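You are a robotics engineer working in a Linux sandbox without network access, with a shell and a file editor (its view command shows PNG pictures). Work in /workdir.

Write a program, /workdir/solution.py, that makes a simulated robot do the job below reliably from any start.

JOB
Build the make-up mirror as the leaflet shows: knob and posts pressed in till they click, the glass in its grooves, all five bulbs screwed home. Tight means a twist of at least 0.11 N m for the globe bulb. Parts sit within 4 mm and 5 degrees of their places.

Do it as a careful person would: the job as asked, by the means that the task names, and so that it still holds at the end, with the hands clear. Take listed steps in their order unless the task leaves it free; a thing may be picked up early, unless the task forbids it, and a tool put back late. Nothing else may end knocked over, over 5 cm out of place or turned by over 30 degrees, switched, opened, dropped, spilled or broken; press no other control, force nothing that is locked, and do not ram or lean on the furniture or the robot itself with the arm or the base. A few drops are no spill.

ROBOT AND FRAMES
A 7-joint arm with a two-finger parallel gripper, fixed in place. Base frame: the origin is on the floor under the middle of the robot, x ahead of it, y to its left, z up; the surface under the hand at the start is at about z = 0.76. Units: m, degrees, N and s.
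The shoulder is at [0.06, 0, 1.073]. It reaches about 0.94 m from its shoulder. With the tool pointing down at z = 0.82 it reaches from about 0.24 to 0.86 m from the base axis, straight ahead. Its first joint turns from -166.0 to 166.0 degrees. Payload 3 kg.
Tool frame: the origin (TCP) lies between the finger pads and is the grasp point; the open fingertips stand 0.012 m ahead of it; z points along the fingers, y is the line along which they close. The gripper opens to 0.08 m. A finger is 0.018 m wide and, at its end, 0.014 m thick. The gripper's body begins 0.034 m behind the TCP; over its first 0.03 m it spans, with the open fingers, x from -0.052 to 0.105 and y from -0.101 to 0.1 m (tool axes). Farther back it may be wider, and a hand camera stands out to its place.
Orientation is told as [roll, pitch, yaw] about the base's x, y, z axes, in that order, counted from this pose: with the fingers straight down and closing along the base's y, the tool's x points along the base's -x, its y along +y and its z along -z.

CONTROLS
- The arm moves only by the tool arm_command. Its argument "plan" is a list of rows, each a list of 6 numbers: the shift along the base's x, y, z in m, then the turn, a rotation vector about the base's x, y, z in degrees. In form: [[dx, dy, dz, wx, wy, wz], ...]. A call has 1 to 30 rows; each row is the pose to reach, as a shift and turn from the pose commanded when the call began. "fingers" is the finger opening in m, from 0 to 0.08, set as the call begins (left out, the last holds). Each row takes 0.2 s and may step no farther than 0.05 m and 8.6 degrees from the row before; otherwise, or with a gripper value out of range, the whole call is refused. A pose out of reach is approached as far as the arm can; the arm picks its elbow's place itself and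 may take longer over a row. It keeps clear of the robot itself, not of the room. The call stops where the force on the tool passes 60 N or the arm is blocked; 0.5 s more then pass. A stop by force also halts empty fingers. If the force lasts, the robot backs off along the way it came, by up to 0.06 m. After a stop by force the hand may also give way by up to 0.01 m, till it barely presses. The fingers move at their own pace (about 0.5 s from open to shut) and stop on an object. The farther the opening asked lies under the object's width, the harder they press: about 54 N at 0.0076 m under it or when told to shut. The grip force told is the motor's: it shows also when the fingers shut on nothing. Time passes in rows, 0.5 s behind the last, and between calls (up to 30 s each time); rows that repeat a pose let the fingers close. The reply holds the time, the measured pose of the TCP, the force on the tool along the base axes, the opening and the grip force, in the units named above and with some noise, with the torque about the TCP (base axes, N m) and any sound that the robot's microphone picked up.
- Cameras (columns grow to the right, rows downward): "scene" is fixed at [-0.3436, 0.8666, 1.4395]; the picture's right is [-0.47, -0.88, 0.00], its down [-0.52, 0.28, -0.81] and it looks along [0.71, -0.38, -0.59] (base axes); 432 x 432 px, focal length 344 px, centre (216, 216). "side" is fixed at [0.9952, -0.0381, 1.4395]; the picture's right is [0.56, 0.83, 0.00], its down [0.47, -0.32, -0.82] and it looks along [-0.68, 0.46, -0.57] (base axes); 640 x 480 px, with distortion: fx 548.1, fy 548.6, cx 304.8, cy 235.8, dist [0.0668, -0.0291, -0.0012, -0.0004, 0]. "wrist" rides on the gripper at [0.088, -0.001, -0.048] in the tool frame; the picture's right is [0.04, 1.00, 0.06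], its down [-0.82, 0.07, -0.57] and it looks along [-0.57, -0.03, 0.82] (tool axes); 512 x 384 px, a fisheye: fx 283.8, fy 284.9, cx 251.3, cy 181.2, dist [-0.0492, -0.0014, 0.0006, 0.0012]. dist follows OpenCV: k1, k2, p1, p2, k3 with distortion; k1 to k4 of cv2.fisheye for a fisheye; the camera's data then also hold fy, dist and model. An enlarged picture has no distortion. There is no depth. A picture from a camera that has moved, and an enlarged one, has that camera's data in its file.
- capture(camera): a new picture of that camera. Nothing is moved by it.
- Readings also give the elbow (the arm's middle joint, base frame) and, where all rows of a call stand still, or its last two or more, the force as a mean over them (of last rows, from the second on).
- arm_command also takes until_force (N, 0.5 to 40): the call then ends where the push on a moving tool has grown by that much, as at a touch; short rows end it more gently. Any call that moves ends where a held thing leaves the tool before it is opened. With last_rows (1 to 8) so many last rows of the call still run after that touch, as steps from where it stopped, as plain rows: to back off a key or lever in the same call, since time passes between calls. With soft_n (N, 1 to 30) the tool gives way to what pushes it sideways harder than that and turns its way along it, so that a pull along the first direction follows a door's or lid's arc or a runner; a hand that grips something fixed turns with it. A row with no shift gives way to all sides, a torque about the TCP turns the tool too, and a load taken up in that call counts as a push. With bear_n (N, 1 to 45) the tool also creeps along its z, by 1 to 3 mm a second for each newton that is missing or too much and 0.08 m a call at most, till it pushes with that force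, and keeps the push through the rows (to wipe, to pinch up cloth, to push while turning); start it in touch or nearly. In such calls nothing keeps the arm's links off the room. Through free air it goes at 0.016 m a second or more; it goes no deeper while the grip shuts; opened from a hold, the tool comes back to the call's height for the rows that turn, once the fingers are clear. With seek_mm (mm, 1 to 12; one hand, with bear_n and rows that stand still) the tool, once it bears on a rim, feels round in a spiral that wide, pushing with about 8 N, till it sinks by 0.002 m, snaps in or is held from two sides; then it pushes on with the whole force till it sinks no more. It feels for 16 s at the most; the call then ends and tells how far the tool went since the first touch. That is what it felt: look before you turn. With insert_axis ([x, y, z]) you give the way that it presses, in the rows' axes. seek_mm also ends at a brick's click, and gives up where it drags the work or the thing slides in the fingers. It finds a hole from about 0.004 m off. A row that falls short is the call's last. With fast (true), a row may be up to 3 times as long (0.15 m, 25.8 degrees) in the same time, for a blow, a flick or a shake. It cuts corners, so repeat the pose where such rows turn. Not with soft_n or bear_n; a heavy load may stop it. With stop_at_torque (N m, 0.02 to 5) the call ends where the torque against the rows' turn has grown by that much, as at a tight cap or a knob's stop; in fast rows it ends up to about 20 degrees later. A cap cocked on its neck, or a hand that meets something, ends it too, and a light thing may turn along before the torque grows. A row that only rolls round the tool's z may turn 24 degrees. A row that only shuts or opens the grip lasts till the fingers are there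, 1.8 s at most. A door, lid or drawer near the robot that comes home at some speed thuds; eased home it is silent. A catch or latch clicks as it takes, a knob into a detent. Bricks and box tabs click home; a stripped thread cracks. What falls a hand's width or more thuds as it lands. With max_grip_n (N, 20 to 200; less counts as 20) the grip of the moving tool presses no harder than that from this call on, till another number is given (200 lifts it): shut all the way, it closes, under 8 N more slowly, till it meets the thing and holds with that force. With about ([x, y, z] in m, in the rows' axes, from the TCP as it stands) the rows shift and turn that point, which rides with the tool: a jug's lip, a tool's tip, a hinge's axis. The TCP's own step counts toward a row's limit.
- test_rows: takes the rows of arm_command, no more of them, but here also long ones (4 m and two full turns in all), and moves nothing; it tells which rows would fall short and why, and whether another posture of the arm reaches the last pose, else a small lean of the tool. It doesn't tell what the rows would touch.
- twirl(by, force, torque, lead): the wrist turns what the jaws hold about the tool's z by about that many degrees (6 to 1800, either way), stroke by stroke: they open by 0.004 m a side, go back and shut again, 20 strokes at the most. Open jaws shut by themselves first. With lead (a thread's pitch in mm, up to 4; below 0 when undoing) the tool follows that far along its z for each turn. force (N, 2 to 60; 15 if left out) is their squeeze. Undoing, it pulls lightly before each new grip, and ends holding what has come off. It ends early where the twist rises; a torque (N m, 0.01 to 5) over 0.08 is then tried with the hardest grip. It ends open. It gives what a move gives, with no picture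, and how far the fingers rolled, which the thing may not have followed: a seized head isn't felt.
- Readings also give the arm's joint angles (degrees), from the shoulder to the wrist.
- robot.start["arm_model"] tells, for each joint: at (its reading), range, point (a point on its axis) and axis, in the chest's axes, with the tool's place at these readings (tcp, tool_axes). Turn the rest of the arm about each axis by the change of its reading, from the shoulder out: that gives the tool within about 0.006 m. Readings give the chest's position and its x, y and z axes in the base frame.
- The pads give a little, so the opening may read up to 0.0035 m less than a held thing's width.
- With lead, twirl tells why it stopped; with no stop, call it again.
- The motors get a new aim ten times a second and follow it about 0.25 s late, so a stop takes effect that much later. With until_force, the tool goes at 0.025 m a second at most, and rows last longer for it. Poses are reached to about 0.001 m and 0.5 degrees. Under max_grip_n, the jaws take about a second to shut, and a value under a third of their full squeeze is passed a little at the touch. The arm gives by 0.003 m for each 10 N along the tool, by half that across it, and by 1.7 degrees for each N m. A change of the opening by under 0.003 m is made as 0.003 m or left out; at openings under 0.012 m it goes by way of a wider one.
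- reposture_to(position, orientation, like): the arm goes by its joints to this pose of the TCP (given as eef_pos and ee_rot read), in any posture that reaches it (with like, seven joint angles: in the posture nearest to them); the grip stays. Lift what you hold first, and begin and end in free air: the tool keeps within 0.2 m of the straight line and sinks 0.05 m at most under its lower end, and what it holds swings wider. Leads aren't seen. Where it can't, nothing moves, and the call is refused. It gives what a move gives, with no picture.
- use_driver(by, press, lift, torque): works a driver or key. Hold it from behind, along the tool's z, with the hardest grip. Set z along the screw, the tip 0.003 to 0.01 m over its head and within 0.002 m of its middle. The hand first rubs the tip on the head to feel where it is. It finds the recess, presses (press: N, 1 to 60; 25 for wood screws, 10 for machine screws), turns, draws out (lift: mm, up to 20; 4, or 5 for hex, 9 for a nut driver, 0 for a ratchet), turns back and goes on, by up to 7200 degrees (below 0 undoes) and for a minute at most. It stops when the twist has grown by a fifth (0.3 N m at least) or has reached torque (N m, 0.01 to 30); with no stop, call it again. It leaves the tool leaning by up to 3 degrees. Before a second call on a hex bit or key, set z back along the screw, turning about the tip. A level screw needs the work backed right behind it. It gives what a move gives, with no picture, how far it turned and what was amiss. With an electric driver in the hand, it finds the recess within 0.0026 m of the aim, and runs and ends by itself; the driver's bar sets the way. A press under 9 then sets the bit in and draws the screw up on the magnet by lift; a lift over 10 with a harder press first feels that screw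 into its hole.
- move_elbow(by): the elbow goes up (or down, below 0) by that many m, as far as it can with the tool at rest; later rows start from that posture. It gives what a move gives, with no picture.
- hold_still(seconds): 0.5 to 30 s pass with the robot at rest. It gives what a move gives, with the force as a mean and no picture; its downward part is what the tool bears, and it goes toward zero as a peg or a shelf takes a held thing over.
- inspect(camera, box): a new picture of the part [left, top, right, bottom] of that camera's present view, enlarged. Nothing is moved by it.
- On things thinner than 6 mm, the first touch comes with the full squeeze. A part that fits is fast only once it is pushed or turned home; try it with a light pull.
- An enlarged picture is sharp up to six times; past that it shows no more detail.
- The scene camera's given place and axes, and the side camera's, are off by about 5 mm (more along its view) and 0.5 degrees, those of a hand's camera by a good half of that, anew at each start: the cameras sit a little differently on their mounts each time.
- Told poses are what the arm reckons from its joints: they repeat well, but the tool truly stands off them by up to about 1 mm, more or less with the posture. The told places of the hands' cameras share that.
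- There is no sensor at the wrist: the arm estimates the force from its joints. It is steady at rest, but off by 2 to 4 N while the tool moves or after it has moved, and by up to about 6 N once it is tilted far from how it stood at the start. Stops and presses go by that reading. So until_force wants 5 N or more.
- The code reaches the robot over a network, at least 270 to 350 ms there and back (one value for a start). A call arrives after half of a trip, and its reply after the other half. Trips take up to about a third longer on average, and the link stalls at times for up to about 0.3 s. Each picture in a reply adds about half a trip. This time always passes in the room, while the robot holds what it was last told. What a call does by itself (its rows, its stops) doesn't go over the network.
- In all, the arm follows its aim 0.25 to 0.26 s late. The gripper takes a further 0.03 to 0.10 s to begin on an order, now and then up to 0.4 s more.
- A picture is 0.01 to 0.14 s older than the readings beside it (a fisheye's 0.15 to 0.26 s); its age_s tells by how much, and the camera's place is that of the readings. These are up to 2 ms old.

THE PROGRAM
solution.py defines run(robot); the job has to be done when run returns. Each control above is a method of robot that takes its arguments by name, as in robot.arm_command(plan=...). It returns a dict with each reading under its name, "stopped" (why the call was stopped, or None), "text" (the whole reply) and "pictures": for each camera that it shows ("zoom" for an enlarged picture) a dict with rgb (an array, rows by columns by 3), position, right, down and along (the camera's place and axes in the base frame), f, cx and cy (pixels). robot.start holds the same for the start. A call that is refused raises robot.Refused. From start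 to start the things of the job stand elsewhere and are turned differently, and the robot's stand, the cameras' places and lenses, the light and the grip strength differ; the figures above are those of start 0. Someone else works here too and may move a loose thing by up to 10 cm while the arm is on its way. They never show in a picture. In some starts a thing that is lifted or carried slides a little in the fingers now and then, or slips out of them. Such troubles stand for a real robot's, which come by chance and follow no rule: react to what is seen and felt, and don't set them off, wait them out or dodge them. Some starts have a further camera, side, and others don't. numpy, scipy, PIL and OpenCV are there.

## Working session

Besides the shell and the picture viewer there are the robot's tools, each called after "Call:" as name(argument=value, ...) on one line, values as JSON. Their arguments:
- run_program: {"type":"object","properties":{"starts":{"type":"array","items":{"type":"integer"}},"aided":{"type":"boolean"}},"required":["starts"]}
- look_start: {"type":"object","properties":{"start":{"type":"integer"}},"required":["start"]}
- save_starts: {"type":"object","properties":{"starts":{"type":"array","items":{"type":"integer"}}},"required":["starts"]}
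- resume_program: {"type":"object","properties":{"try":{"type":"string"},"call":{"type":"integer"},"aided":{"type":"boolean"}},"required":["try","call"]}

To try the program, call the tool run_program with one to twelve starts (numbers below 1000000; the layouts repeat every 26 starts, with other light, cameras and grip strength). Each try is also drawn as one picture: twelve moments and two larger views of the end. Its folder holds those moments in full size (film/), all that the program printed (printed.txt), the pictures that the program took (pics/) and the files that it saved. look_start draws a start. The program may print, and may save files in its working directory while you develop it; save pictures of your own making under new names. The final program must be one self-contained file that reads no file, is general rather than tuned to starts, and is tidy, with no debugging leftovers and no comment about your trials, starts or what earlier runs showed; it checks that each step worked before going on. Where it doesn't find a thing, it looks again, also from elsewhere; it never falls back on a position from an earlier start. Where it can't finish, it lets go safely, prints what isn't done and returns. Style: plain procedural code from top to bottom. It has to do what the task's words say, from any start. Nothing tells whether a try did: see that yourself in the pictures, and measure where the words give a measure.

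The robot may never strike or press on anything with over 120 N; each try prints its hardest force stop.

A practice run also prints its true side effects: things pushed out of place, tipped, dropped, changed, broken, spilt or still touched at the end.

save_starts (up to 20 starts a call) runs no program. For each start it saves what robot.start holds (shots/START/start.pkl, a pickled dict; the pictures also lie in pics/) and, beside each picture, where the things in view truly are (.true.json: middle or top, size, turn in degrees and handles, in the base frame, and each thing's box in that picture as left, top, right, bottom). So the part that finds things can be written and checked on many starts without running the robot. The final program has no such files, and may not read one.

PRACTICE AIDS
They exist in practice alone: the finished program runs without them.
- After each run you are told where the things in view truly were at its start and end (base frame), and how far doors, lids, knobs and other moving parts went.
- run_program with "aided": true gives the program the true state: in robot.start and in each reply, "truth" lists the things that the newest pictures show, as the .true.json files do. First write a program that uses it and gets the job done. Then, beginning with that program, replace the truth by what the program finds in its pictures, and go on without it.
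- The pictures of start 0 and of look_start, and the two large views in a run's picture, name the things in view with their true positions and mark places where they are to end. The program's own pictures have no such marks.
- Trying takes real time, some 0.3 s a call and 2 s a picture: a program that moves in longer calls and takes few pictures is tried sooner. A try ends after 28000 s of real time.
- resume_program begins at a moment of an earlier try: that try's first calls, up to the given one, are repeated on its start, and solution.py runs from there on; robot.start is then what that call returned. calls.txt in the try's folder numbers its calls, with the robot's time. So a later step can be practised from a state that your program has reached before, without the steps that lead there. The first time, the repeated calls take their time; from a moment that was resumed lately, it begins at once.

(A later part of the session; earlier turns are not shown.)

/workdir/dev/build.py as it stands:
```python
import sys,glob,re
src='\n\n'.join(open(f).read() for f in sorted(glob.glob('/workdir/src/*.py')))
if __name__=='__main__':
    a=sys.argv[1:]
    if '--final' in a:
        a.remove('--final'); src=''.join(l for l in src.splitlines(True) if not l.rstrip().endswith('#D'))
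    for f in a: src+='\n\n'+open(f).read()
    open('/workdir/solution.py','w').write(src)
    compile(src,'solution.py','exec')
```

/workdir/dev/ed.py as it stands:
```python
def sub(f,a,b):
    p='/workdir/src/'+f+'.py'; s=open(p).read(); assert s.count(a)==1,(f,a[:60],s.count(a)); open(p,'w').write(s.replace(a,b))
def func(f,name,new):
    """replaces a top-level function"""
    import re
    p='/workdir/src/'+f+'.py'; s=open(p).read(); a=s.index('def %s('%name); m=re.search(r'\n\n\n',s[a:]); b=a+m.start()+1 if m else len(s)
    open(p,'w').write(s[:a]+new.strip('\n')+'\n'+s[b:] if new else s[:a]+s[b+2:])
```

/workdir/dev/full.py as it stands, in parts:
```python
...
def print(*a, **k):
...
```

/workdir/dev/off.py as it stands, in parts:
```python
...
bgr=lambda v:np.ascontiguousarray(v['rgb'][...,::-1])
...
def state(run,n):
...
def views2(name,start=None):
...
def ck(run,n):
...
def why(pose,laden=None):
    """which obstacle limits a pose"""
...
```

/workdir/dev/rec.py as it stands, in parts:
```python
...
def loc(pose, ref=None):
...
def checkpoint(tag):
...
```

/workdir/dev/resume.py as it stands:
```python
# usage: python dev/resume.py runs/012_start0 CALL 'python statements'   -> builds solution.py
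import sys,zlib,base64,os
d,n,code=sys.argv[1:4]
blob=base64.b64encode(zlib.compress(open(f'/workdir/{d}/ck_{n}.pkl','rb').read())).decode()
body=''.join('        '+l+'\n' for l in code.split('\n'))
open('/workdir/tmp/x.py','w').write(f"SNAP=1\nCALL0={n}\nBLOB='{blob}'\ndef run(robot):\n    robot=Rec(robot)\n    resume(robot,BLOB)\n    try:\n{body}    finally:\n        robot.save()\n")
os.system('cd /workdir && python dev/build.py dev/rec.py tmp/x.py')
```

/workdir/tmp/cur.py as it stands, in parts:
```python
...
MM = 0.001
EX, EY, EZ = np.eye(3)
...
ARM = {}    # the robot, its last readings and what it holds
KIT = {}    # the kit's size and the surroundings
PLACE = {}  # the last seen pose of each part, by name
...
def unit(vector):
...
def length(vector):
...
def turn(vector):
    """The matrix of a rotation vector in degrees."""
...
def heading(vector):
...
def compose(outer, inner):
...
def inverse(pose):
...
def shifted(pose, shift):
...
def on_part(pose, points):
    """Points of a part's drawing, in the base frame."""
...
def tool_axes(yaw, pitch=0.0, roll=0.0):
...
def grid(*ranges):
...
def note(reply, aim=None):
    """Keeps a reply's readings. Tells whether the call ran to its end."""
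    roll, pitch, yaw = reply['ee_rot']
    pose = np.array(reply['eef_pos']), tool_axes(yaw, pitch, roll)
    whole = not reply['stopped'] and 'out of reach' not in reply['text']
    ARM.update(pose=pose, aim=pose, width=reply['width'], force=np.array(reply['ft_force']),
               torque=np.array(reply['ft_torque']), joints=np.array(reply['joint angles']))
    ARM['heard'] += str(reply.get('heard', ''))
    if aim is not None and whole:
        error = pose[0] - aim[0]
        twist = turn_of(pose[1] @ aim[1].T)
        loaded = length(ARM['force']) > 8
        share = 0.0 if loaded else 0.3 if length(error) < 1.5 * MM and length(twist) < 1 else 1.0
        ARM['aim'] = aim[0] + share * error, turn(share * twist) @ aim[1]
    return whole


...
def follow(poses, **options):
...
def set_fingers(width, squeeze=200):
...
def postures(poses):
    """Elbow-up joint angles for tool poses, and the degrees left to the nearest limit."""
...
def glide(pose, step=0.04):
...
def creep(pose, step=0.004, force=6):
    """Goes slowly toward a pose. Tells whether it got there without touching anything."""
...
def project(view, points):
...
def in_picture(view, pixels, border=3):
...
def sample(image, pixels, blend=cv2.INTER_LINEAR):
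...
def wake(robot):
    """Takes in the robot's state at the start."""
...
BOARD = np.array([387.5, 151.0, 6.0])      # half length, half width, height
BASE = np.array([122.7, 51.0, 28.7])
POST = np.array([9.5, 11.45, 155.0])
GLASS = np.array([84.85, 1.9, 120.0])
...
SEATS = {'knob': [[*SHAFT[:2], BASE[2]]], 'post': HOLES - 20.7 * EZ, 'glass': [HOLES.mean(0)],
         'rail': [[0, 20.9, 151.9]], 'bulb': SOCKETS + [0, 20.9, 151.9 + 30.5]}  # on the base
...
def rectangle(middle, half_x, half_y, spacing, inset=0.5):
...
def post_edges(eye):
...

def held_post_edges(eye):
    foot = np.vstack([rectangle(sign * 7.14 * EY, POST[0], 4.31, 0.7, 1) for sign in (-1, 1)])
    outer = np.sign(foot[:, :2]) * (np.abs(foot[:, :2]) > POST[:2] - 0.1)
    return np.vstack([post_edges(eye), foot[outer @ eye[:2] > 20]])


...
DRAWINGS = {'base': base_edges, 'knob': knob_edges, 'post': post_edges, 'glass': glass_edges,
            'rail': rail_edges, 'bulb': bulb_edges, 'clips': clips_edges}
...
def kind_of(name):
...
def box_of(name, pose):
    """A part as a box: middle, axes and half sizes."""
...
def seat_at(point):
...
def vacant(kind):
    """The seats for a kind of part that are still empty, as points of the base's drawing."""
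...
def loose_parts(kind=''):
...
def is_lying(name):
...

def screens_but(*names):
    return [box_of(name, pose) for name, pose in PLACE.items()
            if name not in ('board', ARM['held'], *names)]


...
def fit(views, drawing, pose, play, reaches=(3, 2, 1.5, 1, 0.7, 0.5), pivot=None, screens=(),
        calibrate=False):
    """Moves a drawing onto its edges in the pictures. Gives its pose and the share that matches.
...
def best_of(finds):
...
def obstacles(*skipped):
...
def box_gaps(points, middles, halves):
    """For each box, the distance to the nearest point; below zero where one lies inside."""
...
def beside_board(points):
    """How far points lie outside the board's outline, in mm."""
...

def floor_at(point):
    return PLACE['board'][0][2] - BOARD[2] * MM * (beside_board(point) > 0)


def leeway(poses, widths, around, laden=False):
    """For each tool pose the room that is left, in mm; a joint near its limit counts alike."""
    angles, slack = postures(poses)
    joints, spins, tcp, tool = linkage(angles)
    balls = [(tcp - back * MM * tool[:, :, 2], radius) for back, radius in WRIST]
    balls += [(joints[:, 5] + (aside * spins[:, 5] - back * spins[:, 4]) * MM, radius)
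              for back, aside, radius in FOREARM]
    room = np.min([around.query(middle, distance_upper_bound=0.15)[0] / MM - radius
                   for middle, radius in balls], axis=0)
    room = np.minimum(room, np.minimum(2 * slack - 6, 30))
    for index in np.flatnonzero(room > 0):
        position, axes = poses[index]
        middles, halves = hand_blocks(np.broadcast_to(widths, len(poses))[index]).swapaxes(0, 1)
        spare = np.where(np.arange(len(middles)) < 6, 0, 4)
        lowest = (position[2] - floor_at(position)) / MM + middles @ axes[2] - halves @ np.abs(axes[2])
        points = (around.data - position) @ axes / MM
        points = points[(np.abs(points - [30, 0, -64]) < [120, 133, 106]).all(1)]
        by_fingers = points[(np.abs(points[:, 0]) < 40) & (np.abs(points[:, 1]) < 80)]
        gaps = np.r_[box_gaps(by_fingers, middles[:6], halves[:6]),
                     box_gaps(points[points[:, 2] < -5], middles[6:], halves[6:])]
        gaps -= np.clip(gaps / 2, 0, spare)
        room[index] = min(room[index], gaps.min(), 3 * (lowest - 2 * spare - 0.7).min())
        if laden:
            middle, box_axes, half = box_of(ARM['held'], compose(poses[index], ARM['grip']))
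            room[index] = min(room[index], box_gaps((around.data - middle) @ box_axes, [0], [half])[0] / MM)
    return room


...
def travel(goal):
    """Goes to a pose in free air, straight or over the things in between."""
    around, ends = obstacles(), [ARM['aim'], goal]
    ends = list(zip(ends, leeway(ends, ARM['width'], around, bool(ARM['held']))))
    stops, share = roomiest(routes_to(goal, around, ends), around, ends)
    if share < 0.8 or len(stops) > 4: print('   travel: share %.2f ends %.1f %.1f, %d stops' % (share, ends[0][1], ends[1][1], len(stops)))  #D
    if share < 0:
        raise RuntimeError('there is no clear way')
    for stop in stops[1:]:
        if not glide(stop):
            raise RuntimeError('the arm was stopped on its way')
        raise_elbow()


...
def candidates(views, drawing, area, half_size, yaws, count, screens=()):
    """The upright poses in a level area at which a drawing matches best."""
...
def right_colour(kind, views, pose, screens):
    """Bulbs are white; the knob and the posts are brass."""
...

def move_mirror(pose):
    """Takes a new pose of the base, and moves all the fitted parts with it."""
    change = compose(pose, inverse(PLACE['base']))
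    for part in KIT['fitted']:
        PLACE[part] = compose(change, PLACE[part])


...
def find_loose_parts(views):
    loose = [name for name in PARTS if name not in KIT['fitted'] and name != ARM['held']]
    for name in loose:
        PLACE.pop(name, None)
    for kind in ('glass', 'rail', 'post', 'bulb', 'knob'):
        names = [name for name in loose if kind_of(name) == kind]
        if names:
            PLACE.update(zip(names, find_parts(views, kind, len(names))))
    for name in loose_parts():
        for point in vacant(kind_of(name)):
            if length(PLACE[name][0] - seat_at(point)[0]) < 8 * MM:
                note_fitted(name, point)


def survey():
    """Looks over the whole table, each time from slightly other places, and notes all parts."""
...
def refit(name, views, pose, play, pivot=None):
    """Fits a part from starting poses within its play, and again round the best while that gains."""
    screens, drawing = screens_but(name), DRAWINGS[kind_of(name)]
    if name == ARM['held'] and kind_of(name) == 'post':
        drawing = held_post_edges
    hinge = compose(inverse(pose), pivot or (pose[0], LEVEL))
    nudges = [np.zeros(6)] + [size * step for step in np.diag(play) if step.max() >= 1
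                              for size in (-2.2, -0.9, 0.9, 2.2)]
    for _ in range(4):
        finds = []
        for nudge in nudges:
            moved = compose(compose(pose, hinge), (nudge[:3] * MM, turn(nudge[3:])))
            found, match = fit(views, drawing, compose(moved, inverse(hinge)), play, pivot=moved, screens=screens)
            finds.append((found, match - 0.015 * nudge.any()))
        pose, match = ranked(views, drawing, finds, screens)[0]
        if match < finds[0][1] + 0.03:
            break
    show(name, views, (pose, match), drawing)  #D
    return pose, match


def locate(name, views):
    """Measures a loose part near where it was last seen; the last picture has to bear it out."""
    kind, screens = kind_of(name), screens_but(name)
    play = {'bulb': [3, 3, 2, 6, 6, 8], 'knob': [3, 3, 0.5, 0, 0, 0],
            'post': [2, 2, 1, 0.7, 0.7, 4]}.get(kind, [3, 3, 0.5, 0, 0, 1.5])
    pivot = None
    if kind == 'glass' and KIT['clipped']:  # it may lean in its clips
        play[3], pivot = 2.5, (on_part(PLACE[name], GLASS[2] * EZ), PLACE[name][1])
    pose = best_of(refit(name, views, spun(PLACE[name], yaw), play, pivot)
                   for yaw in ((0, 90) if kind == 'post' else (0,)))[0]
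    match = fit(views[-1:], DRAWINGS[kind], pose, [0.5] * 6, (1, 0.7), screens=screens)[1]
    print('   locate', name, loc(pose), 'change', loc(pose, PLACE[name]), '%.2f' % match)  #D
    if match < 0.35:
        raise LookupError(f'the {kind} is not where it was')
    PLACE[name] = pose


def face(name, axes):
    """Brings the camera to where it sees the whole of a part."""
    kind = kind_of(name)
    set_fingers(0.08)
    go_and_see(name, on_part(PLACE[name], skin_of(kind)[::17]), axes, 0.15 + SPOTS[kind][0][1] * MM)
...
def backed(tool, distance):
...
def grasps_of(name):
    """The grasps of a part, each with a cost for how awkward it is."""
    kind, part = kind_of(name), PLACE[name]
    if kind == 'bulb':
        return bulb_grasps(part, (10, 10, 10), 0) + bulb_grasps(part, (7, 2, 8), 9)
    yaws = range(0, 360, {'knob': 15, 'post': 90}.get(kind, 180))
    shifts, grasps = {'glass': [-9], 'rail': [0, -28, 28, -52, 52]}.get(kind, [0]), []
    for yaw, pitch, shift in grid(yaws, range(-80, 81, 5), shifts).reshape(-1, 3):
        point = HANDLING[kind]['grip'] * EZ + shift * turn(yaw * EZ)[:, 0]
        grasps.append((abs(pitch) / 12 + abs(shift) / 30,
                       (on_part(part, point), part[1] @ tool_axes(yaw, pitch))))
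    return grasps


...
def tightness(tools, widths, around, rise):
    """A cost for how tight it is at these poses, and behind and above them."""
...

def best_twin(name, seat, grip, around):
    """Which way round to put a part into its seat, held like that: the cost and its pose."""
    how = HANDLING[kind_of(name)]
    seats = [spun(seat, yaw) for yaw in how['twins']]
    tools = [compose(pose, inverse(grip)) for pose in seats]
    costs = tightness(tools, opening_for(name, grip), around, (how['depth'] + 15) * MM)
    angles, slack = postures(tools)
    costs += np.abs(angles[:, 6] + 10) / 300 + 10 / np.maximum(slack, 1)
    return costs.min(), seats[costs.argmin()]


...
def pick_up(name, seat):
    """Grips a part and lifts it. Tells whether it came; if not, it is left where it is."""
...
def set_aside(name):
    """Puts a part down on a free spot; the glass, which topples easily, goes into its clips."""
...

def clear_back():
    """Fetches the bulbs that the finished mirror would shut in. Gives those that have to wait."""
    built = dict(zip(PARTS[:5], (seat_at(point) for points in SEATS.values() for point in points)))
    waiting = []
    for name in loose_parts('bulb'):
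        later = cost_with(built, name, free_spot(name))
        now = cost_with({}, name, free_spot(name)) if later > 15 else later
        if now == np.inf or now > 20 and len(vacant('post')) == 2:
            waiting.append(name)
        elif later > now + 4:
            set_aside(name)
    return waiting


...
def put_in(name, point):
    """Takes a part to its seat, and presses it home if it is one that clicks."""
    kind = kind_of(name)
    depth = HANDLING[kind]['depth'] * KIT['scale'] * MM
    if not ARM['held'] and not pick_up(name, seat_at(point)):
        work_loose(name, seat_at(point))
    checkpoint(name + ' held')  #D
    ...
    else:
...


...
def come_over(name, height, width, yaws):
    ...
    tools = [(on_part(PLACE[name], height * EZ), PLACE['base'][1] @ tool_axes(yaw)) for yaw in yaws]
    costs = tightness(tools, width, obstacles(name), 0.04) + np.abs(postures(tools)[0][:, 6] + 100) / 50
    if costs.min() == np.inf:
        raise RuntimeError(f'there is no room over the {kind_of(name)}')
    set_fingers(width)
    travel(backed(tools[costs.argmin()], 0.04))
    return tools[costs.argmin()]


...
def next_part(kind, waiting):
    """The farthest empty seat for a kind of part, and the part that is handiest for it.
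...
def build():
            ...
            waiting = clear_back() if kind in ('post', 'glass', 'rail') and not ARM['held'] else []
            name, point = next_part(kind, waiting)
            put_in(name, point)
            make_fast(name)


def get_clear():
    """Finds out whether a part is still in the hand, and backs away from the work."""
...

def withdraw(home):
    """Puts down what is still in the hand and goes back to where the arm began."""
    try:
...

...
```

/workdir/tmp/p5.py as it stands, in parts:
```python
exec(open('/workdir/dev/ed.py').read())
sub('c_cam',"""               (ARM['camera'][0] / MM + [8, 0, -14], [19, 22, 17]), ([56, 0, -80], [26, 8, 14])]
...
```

```bash
cd /workdir && python dev/calls.py 035_start24 164-167 | cut -c1-260; python dev/calls.py 035_start21 483-488 | cut -c1-260; python dev/calls.py 035_start25 427-428 | cut -c1-260;  python dev/calls.py 034_start28 505-506 | cut -c1-260; python dev/calls.py 034_start42 516-517 601-602| cut -c1-260
cat > tmp/t41.py <<'E'
exec(open('/workdir/dev/off.py').read())
ck('035_start22',299); name='bulb 2'
p=on_part(PLACE[name],4*EZ); print(p, length((p-ARM['shoulder'])[:2]))
out=unit((p-ARM['shoulder'])*[1,1,0])
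for lean in (0,3,6,10):
  for yaw in (54,234):
    t=(p,turn(lean*np.cross(-EZ,out))@PLACE['base'][1]@tool_axes(yaw))
    print(lean,yaw,[ (postures([q])[0][0].round(),postures([q])[1].round()) for q in (t,backed(t,.04))],why(t))
ims=[]
for run,c in (('035_start21',484),('035_start25',428),('034_start28',506),('034_start42',517)):
    V=[v for v in views2(run) if v['call']<c][-2:]
    ims.append(np.vstack([cv2.resize(bgr(v)[::-1,::-1],(340,340)) for v in V]))
cv2.imwrite('tmp/v.png',np.hstack(ims))
E
python tmp/t41.py
```

```text
164 arm_comma {'fingers': 0.0, 'max_grip_n': 200} 1 [0. 0. 0. 0. 0. 0.] -> [461.4 443.1 914.9] [0.1, -0.1, 37.5] F [0.5, -0.3, 0.4] J [ 50  20  -2 116   1  44  10]   
165 arm_comma {'until_force': 8} 18 [ 0.  0. 26.  0.  0.  0.] -> [462.1 443.2 941.5] [0.1, -0.1, 37.5] F [0.5, 1.2, -1.0] J [ 50  17  -2 116   1  47  10]   
166 arm_comma  2 [-38.8  -4.5  11.1  -0.4   0.1   5.8] -> [457.  442.3 943.1] [0.1, -0.2, 38.0] F [0.7, 1.9, 1.2] J [ 50  17  -2 117   1  47  10]  stopped in row 1: the held thing left the tool; the commanded pose is  
167 hold_stil {'seconds': 1} 0  -> [457.  442.3 943.1] [0.1, -0.1, 38.0] F [0.6, 1.8, -0.3] J [ 50  17  -2 117   1  47  10]   
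483 arm_comma {'until_force': 6} 4 [ -2.1  -1.3 -14.7   0.1   0.    0. ] -> [634.4 481.3 808.2] [-0.1, 10.0, 35.0] F [1.4, -0.3, -0.3] J [42 65 -4 53  4 72  3]   
484 arm_comma {'until_force': 6} 7 [ -3.6  -2.4 -24.8   0.    0.    0. ] -> [633.9 481.6 806.4] [-0.2, 10.0, 35.0] F [0.1, -1.0, 1.4] J [42 65 -4 53  4 72  3]  stopped in row 2: the force on the tool changed by as much as was aske 
485 hold_stil {'seconds': 1} 0  -> [634.  481.6 806.4] [-0.2, 10.0, 35.0] F [0.3, -1.2, 1.0] J [42 65 -4 53  4 72  3]   
486 arm_comma {'fingers': 0.0509, 'max_grip_n': 200} 1 [0. 0. 0. 0. 0. 0.] -> [634.  481.5 806.3] [-0.2, 10.0, 35.0] F [0.6, -1.2, 0.4] J [42 65 -4 53  4 72  3]   
487 arm_comma {'until_force': 8} 10 [ 2.8  2.  19.7  0.   0.   0. ] -> [636.6 483.4 825.7] [-0.2, 10.0, 35.0] F [1.8, -1.9, 0.7] J [42 64 -4 52  4 74  3]   
488 arm_comma {'fingers': 0.08, 'max_grip_n': 200} 1 [0. 0. 0. 0. 0. 0.] -> [636.6 483.4 825.6] [-0.2, 10.0, 35.0] F [2.0, -1.8, 0.7] J [42 64 -4 52  4 74  3]   
427 arm_comma {'until_force': 6} 4 [ -3.3   4.  -14.9   0.   -0.1   0.1] -> [682.9 466.1 792.6] [-0.3, 20.2, -45.7] F [0.6, -0.2, -0.6] J [31 71  2 47 19 68 70]   
428 arm_comma {'until_force': 6} 7 [ -6.2   6.1 -23.5   0.   -0.1   0. ] -> [676.6 471.9 772.1] [-0.1, 19.8, -45.6] F [-0.6, -1.6, 3.6] J [32 72  2 47 19 66 70]   
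505 arm_comma {'until_force': 6} 4 [ -5.1   5.7 -13.7  -0.   -0.    0.1] -> [564.8 541.4 800.5] [0.0, 30.0, -45.5] F [0.2, -3.5, 0.2] J [34 57 10 73 26 56 69]   
506 arm_comma {'until_force': 6} 7 [ -8.8   8.8 -21.5   0.    0.    0.1] -> [557.1 549.  782. ] [-0.1, 30.0, -45.6] F [-0.3, -5.7, 3.3] J [35 60 10 72 26 55 70]   
516 arm_comma {'until_force': 6} 4 [ -2.2  -1.8 -14.9  -0.1  -0.    0.1] -> [631.  381.1 793.4] [0.2, 9.9, 36.6] F [-1.2, 0.4, -0.9] J [36 51 -3 82  2 58 -4]   
517 arm_comma {'until_force': 6} 7 [ -3.5  -2.5 -24.4  -0.1  -0.    0.1] -> [629.  380.3 778.6] [0.2, 10.0, 36.5] F [-2.0, 0.0, 1.1] J [36 52 -3 82  2 56 -4]  stopped in row 6: the force on the tool changed by as much as was aske 
601 arm_comma {'until_force': 6} 4 [ -0.1  -0.  -14.8  -0.1   0.    0.1] -> [627.  378.7 794.4] [0.1, 0.0, 6.4] F [-0.9, -0.1, 1.3] J [39 45 -6 94  6 41 24]   
602 arm_comma {'until_force': 6} 7 [ -0.   -0.  -24.9  -0.   -0.    0. ] -> [627.4 379.4 780.5] [0.0, 0.0, 6.4] F [-1.2, 1.3, -0.6] J [39 47 -6 94  6 40 24]  stopped in row 6: the force on the tool changed by as much as was aske 
[0.3  0.76 0.98] 0.8020790236617101
0 54 [(array([72., 66.,  0., 27., -0., 87., 69.]), array([-99.])), (array([72., 60.,  0., 32., -0., 87., 69.]), array([-99.]))] ('room', -204.0, 'slack -99')
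0 234 [(array([  72.,   66.,    0.,   27.,   -0.,   87., -111.]), array([-99.])), (array([  72.,   60.,    0.,   32.,   -0.,   87., -111.]), array([-99.]))] ('room', -204.0, 'slack -99')
3 54 [(array([72., 58.,  0., 43., -0., 77., 69.]), array([9.])), (array([72., 59.,  0., 34., -0., 84., 69.]), array([0.]))] ('bulb 2', 4.9, 'slack 9')
3 234 [(array([  72.,   58.,    0.,   43.,   -0.,   77., -111.]), array([9.])), (array([  72.,   59.,    0.,   34.,   -0.,   84., -111.]), array([0.]))] ('bulb 2', 4.9, 'slack 9')
6 54 [(array([72., 52.,  0., 53.,  0., 69., 69.]), array([19.])), (array([72., 50.,  0., 50.,  0., 73., 69.]), array([16.]))] ('bulb 2', 4.6, 'slack 19')
6 234 [(array([  72.,   52.,    0.,   53.,   -0.,   69., -111.]), array([19.])), (array([  72.,   50.,    0.,   50.,   -0.,   73., -111.]), array([16.]))] ('bulb 2', 4.6, 'slack 19')
10 54 [(array([72., 48.,  0., 62.,  0., 60., 69.]), array([28.])), (array([72., 45.,  0., 62.,  0., 64., 69.]), array([28.]))] ('bulb 2', 4.2, 'slack 28')
10 234 [(array([  72.,   48.,    0.,   62.,   -0.,   60., -111.]), array([28.])), (array([  72.,   45.,    0.,   62.,    0.,   64., -111.]), array([28.]))] ('bulb 2', 4.2, 'slack 28')
```

View /workdir/tmp/v.png

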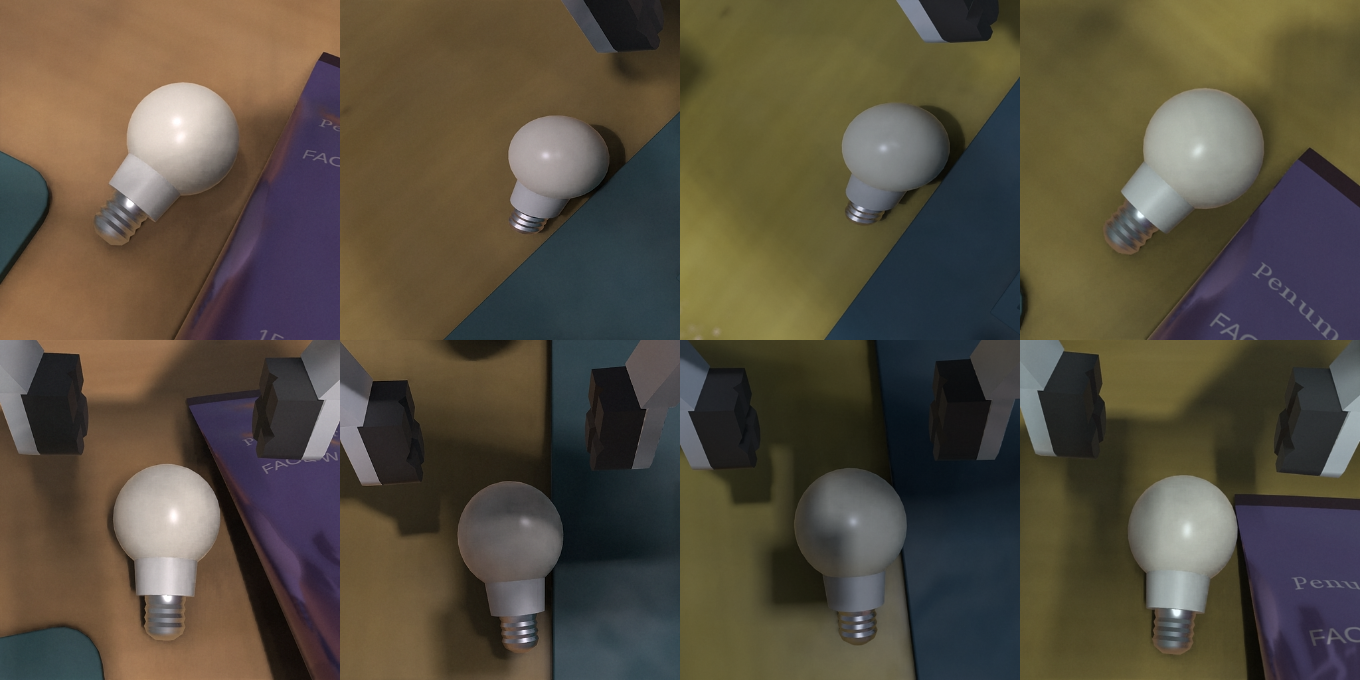

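```bash
cd /workdir
sed -n '/== TROUBLE/,$p' runs/035_start21/dev.txt | grep -v twirl | cut -c1-140 | sed -n '14,24p'; python dev/calls.py 035_start21 560-566 | cut -c1-230; cat src/c_cam.py | sed -n 1,113p; cat > tmp/t41.py <<'E'
exec(open('/workdir/dev/off.py').read())
V=views2('035_start21'); print([v['call'] for v in V if 470<v['call']<570])
W=[v for v in V if v['call']<12 and v['model']][-3:-2]+[v for v in V if 550<v['call']<570][:2]
cv2.imwrite('tmp/v.png',np.hstack([cv2.resize(bgr(v)[::-1,::-1],None,fx=440/v['rgb'].shape[0],fy=440/v['rgb'].shape[0]) for v in W]))
E
python tmp/t41.py
```

```text
== bulb 4 in socket: call 522, t 1488, real 2033
   rail (-0.1 -0.6 0.1 | -0.0 -0.0 0.6) 0.95
   offset bulb 4 (0.3 -0.2 0.8 | 0.4 0.6 0.0) 0.89 
== bulb 4 fast: call 553, t 1664, real 2234
   grasp bulb 3 9.2 (416.3 122.0 15.1 | -6.9 -7.3 46.6)
   locate bulb 3 (416.5 121.1 12.7 | -70.7 16.9 84.5) change (-0.7 0.1 -0.3 | 0.3 1.6 0.1) 0.89
   grasp bulb 3 9.0 (416.2 121.5 15.7 | -6.9 -7.3 46.5)
   locate bulb 3 (416.7 121.7 11.9 | -69.9 16.8 85.1) change (0.9 -0.2 0.3 | -0.1 -0.8 0.7) 0.90
   gripped 31.9 of 32.6 off [ 0.04 -0.33 -0.38] [ 2.2 -2.1  0.3]
== bulb 3 held: call 565, t 1695, real 2262
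   seat: rail (-0.3 -0.8 0.1 | 0.0 -0.0 0.2) 0.88
560 arm_comma  8 [ 37.2  12.8 -70.6  -0.1  -0.  -40.1] -> [629.5 486.5 826.3] [-10.1, 0.3, 5.0] F [2.8, -3.2, 0.7] J [46 59 -6 63 -3 65 39]   
562 arm_comma {'until_force': 6} 4 [  0.7  -2.4 -15.7   0.   -0.1  -0. ] -> [630.1 484.3 810.5] [-10.1, 0.2, 5.1] F [1.3, -2.5, 0.9] J [46 60 -6 63 -3 64 39]   
563 arm_comma {'until_force': 6} 7 [  0.4  -4.5 -24.7   0.   -0.1  -0.1] -> [631.2 479.1 785.3] [-10.1, 0.2, 4.6] F [1.9, -2.6, -0.1] J [45 62 -6 63 -3 62 39]   
564 arm_comma {'fingers': 0.0, 'max_grip_n': 25} 1 [0. 0. 0. 0. 0. 0.] -> [630.7 479.2 785.3] [-10.2, -0.2, 4.5] F [2.2, -2.1, 0.3] J [45 62 -6 63 -4 61 40]   
565 arm_comma {'until_force': 8} 18 [-0.4  4.5 25.6  0.   0.   0. ] -> [630.5 483.8 811.2] [-10.2, -0.2, 4.5] F [2.1, -0.9, 1.0] J [46 60 -6 63 -4 64 40]   
566 arm_comma  6 [  0.   0. 160.   0.   0.   0.] -> [630.7 483.5 970.7] [-10.3, -0.1, 4.5] F [3.1, 0.5, -0.7] J [46 48 -6 59 -4 79 38]   
# ------------------------------------------------------------------ cameras

def hand_blocks(width):
    """The fingers and the hand as boxes in the tool frame: middle and half sizes in mm."""
    half = width / MM / 2
    blocks = [block for side in (-1, 1) for block in (
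        ([0, side * (half + 7.2), 2.5], [9.2, 7.2, 9.2]),
        ([0, side * (half + 14.5), -10], [10, 5, 4]),
        ([0, side * (half + 19), -24], [10.5, 6.5, 10]))]
    blocks += [([0, 0, -46], [23, 101, 12]), ([0, 0, -82], [31, 103, 24]),
               ([-41, 0, -64], [12, 18, 19]), ([0, -68, -122], [29, 27, 18]),
               ([56, 0, -80], [26, 8, 14]), (ARM['camera'][0] / MM + [3, 0, -7], [10, 18, 8]),
               (ARM['camera'][0] / MM + [7, 0, -19], [19, 18, 12])]
    return np.array(blocks, float)


def hand_screens(tool):
    """The boxes that ride on the hand and hide things from its camera; what it holds comes last."""
    screens = [(tool[0] + tool[1] @ middle, tool[1], half + 0.5 * MM)
               for middle, half in hand_blocks(ARM['width'])[:7] * MM]
    if ARM['held']:
        screens.append(box_of(ARM['held'], compose(tool, ARM['grip'])))
    return screens


def make_view(picture, on_hand=True):
    left, _, right = np.linalg.svd(np.array([picture[k] for k in ('right', 'down', 'along')]).T)
    return {'rgb': picture['rgb'], 'tone': np.sqrt(picture['rgb'].astype(np.float32) + 8),
            'told': (np.array(picture['position']), left @ right), 'on_hand': on_hand,
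            'focal': np.array([picture['f'], picture.get('fy', picture['f'])]),
            'centre': np.array([picture['cx'], picture['cy']]) - 0.5,
            'model': picture.get('model'), 'dist': picture.get('dist'),
            'screens': hand_screens(ARM['pose']) if on_hand else []}


def view_from(tool):
    """The hand camera's data as they would be at a pose of the tool."""
    return dict(ARM['lens'], told=compose(tool, ARM['camera']), screens=hand_screens(tool))


def eye_of(view):
    """The camera's pose, with the error of the hand camera's mount taken out."""
    mount = ARM['mount'] * view['on_hand']
    return compose(view['told'], (mount[:3] * MM, turn(mount[3:])))


def lens_gain(view, square):
    terms = {'fisheye': 4, 'radial': 2}.get(view['model'], 0)
    return 1 + sum(view['dist'][k] * square ** (k + 1) for k in range(terms))


def project(view, points):
    eye, axes = eye_of(view)
    local = (points - eye) @ axes
    off_axis = np.hypot(local[..., 0], local[..., 1]) + 1e-12
    if view['model'] == 'fisheye':
        spread = np.arctan2(off_axis, local[..., 2])
    else:
        spread = np.minimum(off_axis / np.maximum(local[..., 2], 1e-6), 1.6 if view['model'] else 1e3)
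    gain = spread * lens_gain(view, spread ** 2) / off_axis
    return local[..., :2] * gain[..., None] * view['focal'] + view['centre']


def in_picture(view, pixels, border=3):
    return np.all((pixels >= border) & (pixels < np.array(view['rgb'].shape[1::-1]) - 1 - border), -1)


def sample(image, pixels, blend=cv2.INTER_LINEAR):
    return cv2.remap(image, pixels.astype(np.float32), None, blend, borderMode=cv2.BORDER_REPLICATE)


def in_sight(view, points, screens=()):
    """Which points lie in the picture, hidden neither by the hand nor by the given boxes."""
    eye = eye_of(view)[0]
    seen = in_picture(view, project(view, points))
    for middle, axes, half in [*view['screens'], *screens]:
        start, way = (eye - middle) @ axes, (points - eye) @ axes + 1e-12
        near, far = (-half - start) / way, (half - start) / way
        enters, leaves = np.minimum(near, far).max(-1), np.maximum(near, far).min(-1)
        seen &= ~((enters < leaves) & (enters < 1) & (leaves > 0))
    return seen


def wide_view(camera='wrist'):
    return make_view(ARM['robot'].capture(camera=camera)['pictures'][camera], camera == 'wrist')


def close_view(point, radius):
    """An enlarged picture of the hand camera round a point."""
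    lens = view_from(ARM['pose'])
    size = np.array(lens['rgb'].shape[1::-1])
    half = np.clip(lens['focal'][0] * np.arctan(radius / length(point - eye_of(lens)[0])), 30, 170)
    middle = np.clip(project(lens, point), half, size - half)
    box = [int(value) for value in np.r_[middle - half, middle + half]]
    return make_view(ARM['robot'].inspect(camera='wrist', box=box)['pictures']['zoom'])


def wake(robot):
    """Takes in the robot's state at the start."""
    start = robot.start
    for table in (ARM, KIT, PLACE):
        table.clear()
    model = {key: np.array(value, float) for key, value in start['arm_model'].items()}
    chest = np.array(start['chest position'])
    ARM.update(robot=robot, model=model, chest=chest, shoulder=chest + model['point'][0],
               mount=np.zeros(6), heard='', held=None)
    KIT.update(scale=1.0, room=np.zeros((0, 3)), surveys=0, surveyed=False, measured=False, missing=[],
               fitted={'base': np.zeros(3)}, screwed=set(), fast={'base'}, clipped=False, failed=[])
    note(start)
    picture = start['pictures']['wrist']
    told = np.array(picture['position']), np.array([picture[k] for k in ('right', 'down', 'along')]).T
    ARM['camera'] = compose(inverse(ARM['pose']), told)
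    ARM['lens'] = make_view(picture)
[472, 473, 474, 479, 482, 493, 496, 504, 505, 506, 508, 509, 510, 516, 517, 518, 521, 551, 552, 553, 558, 561, 569]
```

View /workdir/tmp/v.png

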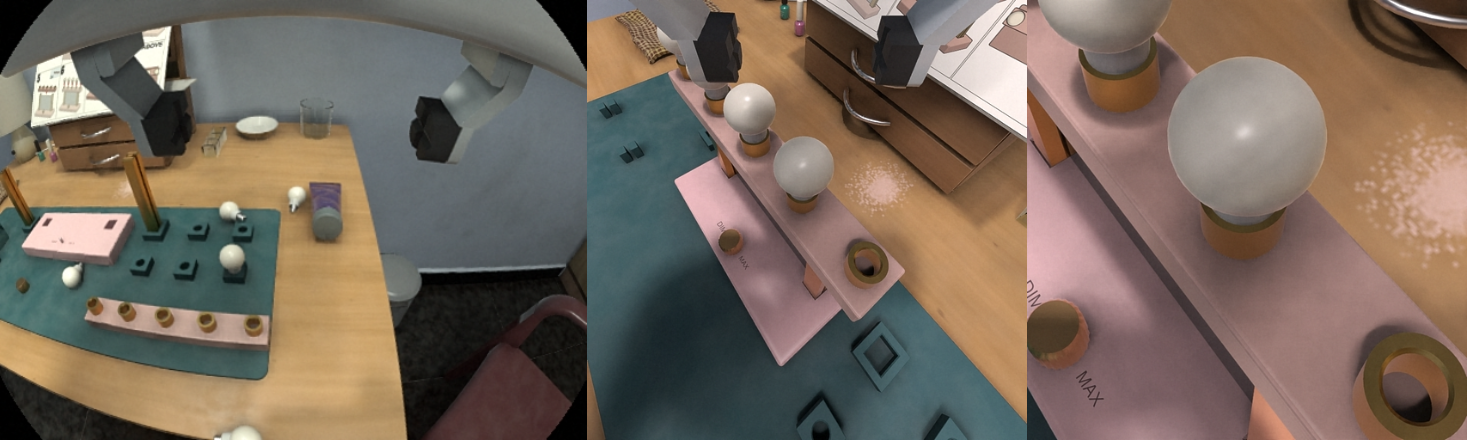

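```bash
cd /workdir && cat > tmp/t41.py <<'E'
exec(open('/workdir/dev/off.py').read())
V={v['call']:v for v in views2('035_start21')}; state('035_start21',484)
G=on_part(PLACE['base'],grid(np.arange(360,500,.35),np.arange(60,200,.35),[8])[:,:,0])
cv2.imwrite('tmp/v.png',np.hstack([np.rot90(sample(bgr(V[c]),project(V[c],G))*in_picture(V[c],project(V[c],G))[...,None]) for c in (479,482,558,561)]))
E
python tmp/t41.py
```

```text
(no output)
```

View /workdir/tmp/v.png

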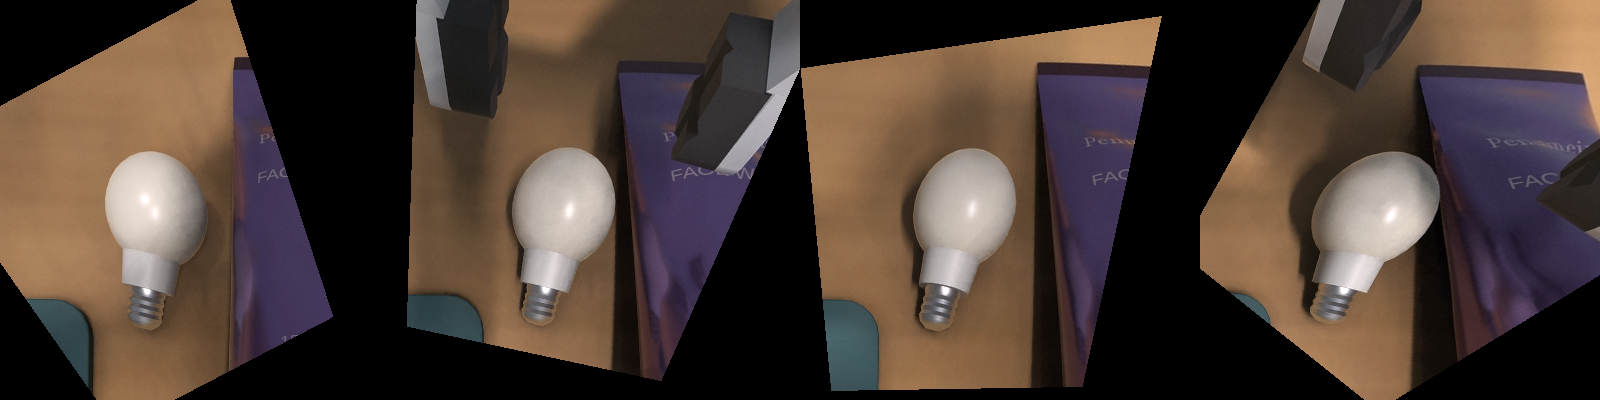

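```bash
cd /workdir && cat > tmp/e.py <<'E'
exec(open('/workdir/dev/ed.py').read())
# floor under each block, and under the held part
func('f_move','floor_at','''
def height_of(points):
    """How high points are over the board, or over the table beside it, in mm."""
    return (points[..., 2] - PLACE['board'][0][2]) / MM + BOARD[2] * (beside_board(points) > 4)
''')
sub('f_move',"lowest = (position[2] - floor_at(position)) / MM + middles @ axes[2] - halves @ np.abs(axes[2])",
    "lowest = height_of(position + middles @ axes.T * MM) - halves @ np.abs(axes[2])")
sub('f_move',"""            room[index] = min(room[index], box_gaps((around.data - middle) @ box_axes, [0], [half])[0] / MM)
""","""            gap = box_gaps((around.data - middle) @ box_axes, [0], [half])[0] / MM
            room[index] = min(room[index], gap, height_of(middle) - half @ np.abs(box_axes[2]) / MM)
""")
sub('f_move',"""        if not glide(stop):
            raise RuntimeError('the arm was stopped on its way')""","""        if not glide(stop):
            raise RuntimeError(f"the arm did not get there ({ARM['stopped'] or 'out of reach'})")""")
sub('b_arm',"torque=np.array(reply['ft_torque']), joints=np.array(reply['joint angles']))","joints=np.array(reply['joint angles']), stopped=reply['stopped'])")
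# fallen post
func('d_parts','held_post_edges','''
def post_end(eye, height, less=0.0):
    """The edges round one end of a post that lie on the eye's side."""
    rim = np.vstack([rectangle(np.array([0, sign * 7.14, height]), POST[0] - less, 4.31 - less, 0.7, 1)
                     for sign in (-1, 1)])
    outer = np.sign(rim[:, :2]) * (np.abs(rim[:, :2]) > POST[:2] - less - 0.1)
    return rim[outer @ eye[:2] > 20]


def held_post_edges(eye):
    return np.vstack([post_edges(eye), post_end(eye, 0)])


def fallen_post_edges(eye):
    sides = post_edges(eye)
    return np.vstack([sides[sides[:, 5] > 0.9], post_end(eye, 0), post_end(eye, POST[2] - 2.63),
                      post_end(eye, POST[2], 1.6)])


def moved_edges(drawing, pose, eye):
    edges = drawing((eye - pose[0]) @ pose[1])
    return np.hstack([pose[0] + edges[:, :3] @ pose[1].T, edges[:, 3:] @ pose[1].T])
''')
sub('g_find','''def move_mirror(pose):''','''def find_fallen_post(views, name):
    """Notes where a post lies that has fallen over, flat or with one end on something."""
    screens, finds = screens_but(), []
    for roll, height in grid([0, 90], [8, 20]).reshape(-1, 2):
        lying = -POST[2] / 2 * EX, turn(90 * EY) @ turn(roll * EZ)
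        drawing = functools.partial(moved_edges, fallen_post_edges, lying)
        area = on_part(PLACE['board'], [50, 30, height]), PLACE['board'][1]
        for pose in candidates(views, drawing, area, (0.6, 0.33), range(180), 12, screens):
            pose, match = fit(views, drawing, pose, [5, 4, 8, 0, 6, 3], (5, 4, 3, 2, 1.5), pose, screens)
            pose = on_part(pose, lying[0]), pose[1] @ lying[1]
            if match > 0.36 and right_colour('post', views, pose, screens):
                finds.append((pose, match))
    print('   fallen', [loc(pose) + '%.2f' % match for pose, match in finds])  #D
    if finds:
        PLACE[name] = best_of(finds)[0]


def move_mirror(pose):''')
sub('g_find','''    for name in loose_parts():
        for point in vacant(kind_of(name)):''','''    for name in loose:
        if kind_of(name) == 'post' and name not in PLACE:
            find_fallen_post(views, name)
    for name in loose_parts():
        for point in vacant(kind_of(name)):''')
sub('h_hand',"""    if name == ARM['held'] and kind_of(name) == 'post':
        drawing = held_post_edges
""","""    if kind_of(name) == 'post' and (name == ARM['held'] or is_lying(name)):
        drawing = fallen_post_edges if is_lying(name) else held_post_edges
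""")
func('h_hand','locate','''
def locate(name, views):
    """Measures a loose part near where it was last seen; the last picture has to bear it out."""
    kind, guesses, pivot = kind_of(name), [PLACE[name]], None
    play = {'bulb': [3, 3, 2, 6, 6, 8], 'knob': [3, 3, 0.5, 0, 0, 0],
            'post': [2, 2, 1, 0.7, 0.7, 4]}.get(kind, [3, 3, 0.5, 0, 0, 1.5])
    if kind == 'glass' and KIT['clipped']:  # it may lean in its clips
        play[3], pivot = 2.5, (on_part(PLACE[name], GLASS[2] * EZ), PLACE[name][1])
    if kind == 'post':
        guesses.append((PLACE[name][0], PLACE[name][1] @ turn(90 * EZ)))
    if kind == 'post' and is_lying(name):  # either end may be its top
        play, pivot = [2, 2, 3, 1, 1, 2], box_of(name, PLACE[name])[:2]
        guesses += [(on_part(pose, POST[2] * EZ), pose[1] @ turn(180 * EX)) for pose in guesses]
    finds = [refit(name, views, guess, play, pivot) for guess in guesses]
    pose = best_of(finds)[0]
    match = fit(views[-1:], drawing_of(name), pose, [0.5] * 6, (1, 0.7), screens=screens_but(name))[1]
    print('   locate', name, loc(pose), 'change', loc(pose, PLACE[name]), '%.2f' % match, np.array([f[1] for f in finds]) if len(finds) > 2 else '')  #D
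    if match < 0.35:
        raise LookupError(f'the {kind} is not where it was')
    PLACE[name] = pose
''')
sub('h_hand',"""    screens, drawing = screens_but(name), DRAWINGS[kind_of(name)]
    if kind_of(name) == 'post' and (name == ARM['held'] or is_lying(name)):
        drawing = fallen_post_edges if is_lying(name) else held_post_edges
""","""    screens, drawing = screens_but(name), drawing_of(name)
""")
sub('d_parts','''def screens_but(*names):''','''def drawing_of(name):
    if kind_of(name) == 'post' and (is_lying(name) or name == ARM['held']):
        return fallen_post_edges if is_lying(name) else held_post_edges
    return DRAWINGS[kind_of(name)]


def screens_but(*names):''')
sub('h_hand',"""    shifts, grasps = {'glass': [-9], 'rail': [0, -28, 28, -52, 52]}.get(kind, [0]), []
""","""    shifts, grasps = {'glass': [-9], 'rail': [0, -28, 28, -52, 52]}.get(kind, [0]), []
    if is_lying(name):  # keeps the fingertips off the ground
        shifts = [-4, 4, -7, 7]
""")
sub('i_room','''def clear_back():''','''def draw_near():
    """Slides the base toward the robot, if an upright hand could not reach all its bulbs."""
    base, shifts = PLACE['base'], np.arange(0, 101, 5)
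    tops = on_part(base, SEATS['bulb'] + grid([0], -shifts, [45])[0]).reshape(-1, 3)
    slack = postures([(top, tool_axes(heading(top))) for top in tops])[1].reshape(-1, 5).min(1)
    if slack[0] > 6:
        return
    shift = shifts[np.argmax(np.minimum(slack, 16))]
    print('   drawing near by', shift, slack[:8])  #D
    for name in loose_parts('bulb'):
        x, y, _ = compose(inverse(base), PLACE[name])[0] / MM
        if abs(x) < BASE[0] + 40 and 0 < -y < BASE[1] + shift + 40:
            set_aside(name)
    tools = [(on_part(base, [x, BASE[1] + 20 - pitch / 2, 24]), base[1] @ tool_axes(90, pitch))
             for pitch in (0, -8, -16) for x in (0, -25, 25)]
    tool = come_to(tools, 0.08, 'behind the base')
    forward = -MM * base[1][:, 1]
    pushed = creep(tool) and creep(shifted(tool, (shift + 10) * forward), 0.002, 14)
    glide(shifted(ARM['aim'], -5 * forward))
    glide(shifted(ARM['aim'], 0.06 * EZ), 0.012)
    move_mirror(shifted(base, shift * forward))
    survey()
    if not pushed:
        raise RuntimeError('the base did not slide')


def clear_back():''')
sub('h_hand','''def best_twin(''','''def come_to(tools, width, where, *skipped):
    """Brings the hand to just short of the roomiest of some poses, and gives that one."""
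    costs = tightness(tools, width, obstacles(*skipped), 0.04) + np.abs(postures(tools)[0][:, 6] + 100) / 50
    if costs.min() == np.inf:
        raise RuntimeError(f'there is no room {where}')
    set_fingers(width)
    travel(backed(tools[costs.argmin()], 0.04))
    return tools[costs.argmin()]


def best_twin(''')
sub('j_steps',"""    costs = tightness(tools, width, obstacles(name), 0.04) + np.abs(postures(tools)[0][:, 6] + 100) / 50
    if costs.min() == np.inf:
        raise RuntimeError(f'there is no room over the {kind_of(name)}')
    set_fingers(width)
    travel(backed(tools[costs.argmin()], 0.04))
    return tools[costs.argmin()]
""","""    return come_to(tools, width, f'over the {kind_of(name)}', name)
""")
sub('j_steps',"""    if not ARM['held'] and not pick_up(name, seat_at(point)):""","""    if kind == 'post' and is_lying(name):
        set_aside(name)
    if not ARM['held'] and not pick_up(name, seat_at(point)):""")
sub('k_run',"""            name, point = next_part(kind, waiting)
""","""            if kind == 'post' and len(vacant(kind)) == 2 and not ARM['held']:
                draw_near()
            name, point = next_part(kind, waiting)
""")
E
python tmp/e.py && grep -n "floor_at\|\['torque'\]" src/*.py; grep '^==' runs/035_start22/dev.txt | head -4;  grep '^==' runs/035_start24/dev.txt | head -6; python dev/resume.py runs/035_start22 $(grep '== knob fast' runs/035_start22/dev.txt | sed 's/.*call \([0-9]*\),.*/\1/') "draw_near()
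print(PLACE['base'][0]); draw_near()"
```

```text
== knob held: call 75, t 182, real 456
== knob fast: call 92, t 208, real 490
== post 2 held: call 106, t 251, real 541
== post 2 fast: call 133, t 290, real 608
== knob held: call 79, t 183, real 467
== knob fast: call 119, t 263, real 626
== post 2 held: call 132, t 304, real 683
== post 2 fast: call 151, t 329, real 730
== post 1 held: call 165, t 373, real 785
== TROUBLE: call 166, t 374, real 787
```

Call:
resume_program(try="035_start22", call=92, aided=true)

```text
start 22: the program ran to its end; ended at 294 s after 51 calls; force stops 0; side effects: none; picture: runs/036_start22/film.png
truly, at the start (base frame, m): mirror base middle [0.36, 0.662, 0.777], turned -51.0 degrees; mirror glass middle [0.094, 0.832, 0.818], turned 37.0 degrees; bulb rail middle [0.41, 0.367, 0.775], turned -51.0 degrees; dimmer knob middle [0.18, 0.682, 0.766], turned -34.0 degrees; grooved post middle [0.273, 0.822, 0.836], turned 129.0 degrees; grooved post middle [0.497, 0.544, 0.836], turned 129.0 degrees; globe bulb middle [0.613, 0.312, 0.765], turned 171.0 degrees; globe bulb middle [0.485, 0.429, 0.788], turned -51.0 degrees; globe bulb middle [0.2, 0.536, 0.769], turned -155.0 degrees; globe bulb middle [0.648, 0.539, 0.765], turned 118.0 degrees; globe bulb middle [0.617, 0.515, 0.767], turned -146.0 degrees; face wash tube cap middle [0.666, 0.326, 0.783], turned 127.0 degrees
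truly, at the end (base frame, m): mirror base middle [0.334, 0.641, 0.777], turned -51.0 degrees; mirror glass middle [0.094, 0.832, 0.818], turned 37.0 degrees; bulb rail middle [0.41, 0.367, 0.775], turned -51.0 degrees; dimmer knob middle [0.31, 0.622, 0.795], turned -3.0 degrees; grooved post middle [0.273, 0.822, 0.836], turned 129.0 degrees; grooved post middle [0.497, 0.544, 0.836], turned 129.0 degrees; globe bulb middle [0.613, 0.312, 0.765], turned 171.0 degrees; globe bulb middle [0.485, 0.429, 0.788], turned -51.0 degrees; globe bulb middle [0.2, 0.536, 0.769], turned -155.0 degrees; globe bulb middle [0.648, 0.539, 0.765], turned 118.0 degrees; globe bulb middle [0.617, 0.515, 0.767], turned -146.0 degrees; face wash tube cap middle [0.666, 0.326, 0.783], turned 127.0 degrees; face wash tube middle [0.732, 0.375, 0.767], turned 127.0 degrees
truly, parts that move: upper vanity chest drawer slides from 0 (shut) to 150 (open) mm: 0 at the start, 0 to 0 on the way, 0 at the end; swing mirror turns from -15 (shut) to 18 (open) degrees: 0 at the start, 0 to 0 on the way, 0 at the end; lower vanity chest drawer slides from 0 (shut) to 150 (open) mm: 0 at the start, 0 to 0 on the way, 0 at the end
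resumed; pose off [ 0.1  0.1 -0.1]
   drawing near by 35 [-99.   -99.   -99.    -7.24   2.79   8.63  12.83  16.3 ]
   mirror (-0.0 2.0 0.0 | -0.0 -0.0 -0.0) 0.71
g0.73 /0.35 r0.65 /0.53 p0.73 p0.70 /0.33 b0.83 b0.81 b0.70 b0.68 b0.65 /0.40 [0.33 0.64 0.76]
```

```bash
cd /workdir && cat > tmp/e.py <<'E'
exec(open('/workdir/dev/ed.py').read())
sub('k_run',"""def run(robot):
    wake(robot)
    home, troubles = shifted(ARM['pose'], 0.08 * EZ), 0
""","""def keep_building():
    \"\"\"Builds on after any trouble, till the mirror is done or one part has had all its tries.\"\"\"
    troubles = 0
""")
sub('k_run',"""    withdraw(home)
    undone""","""

def run(robot):
    wake(robot)
    home = shifted(ARM['pose'], 0.08 * EZ)
    keep_building()
    withdraw(home)
    undone""")
E
python tmp/e.py; cat >> dev/rec.py <<'E'
class Enough(BaseException): pass
def drop(shift=(0,0,0), tip=(0,0,0)):
    """dev: lets the held part fall, after a shift (mm) and a tip (deg) in the base's axes"""
    B=PLACE['base'][1]; glide((ARM['aim'][0]+B@shift*MM, turn(B@tip)@ARM['aim'][1]),.02)
    follow([ARM['aim']]+[shifted(ARM['aim'],.03*EZ)]*6,fingers=.08); set_fingers(0); get_clear(); checkpoint('dropped')
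def until(count):
    global make_fast
    inner=make_fast
    def make_fast(name):
        inner(name)
        if len(KIT['fast'])>count: raise Enough
    try: keep_building()
    except Enough: pass
E
python dev/resume.py runs/035_start24 165 "drop((-10,-60,0),(14,0,0))
until(3)"
```

```text
(no output)
```

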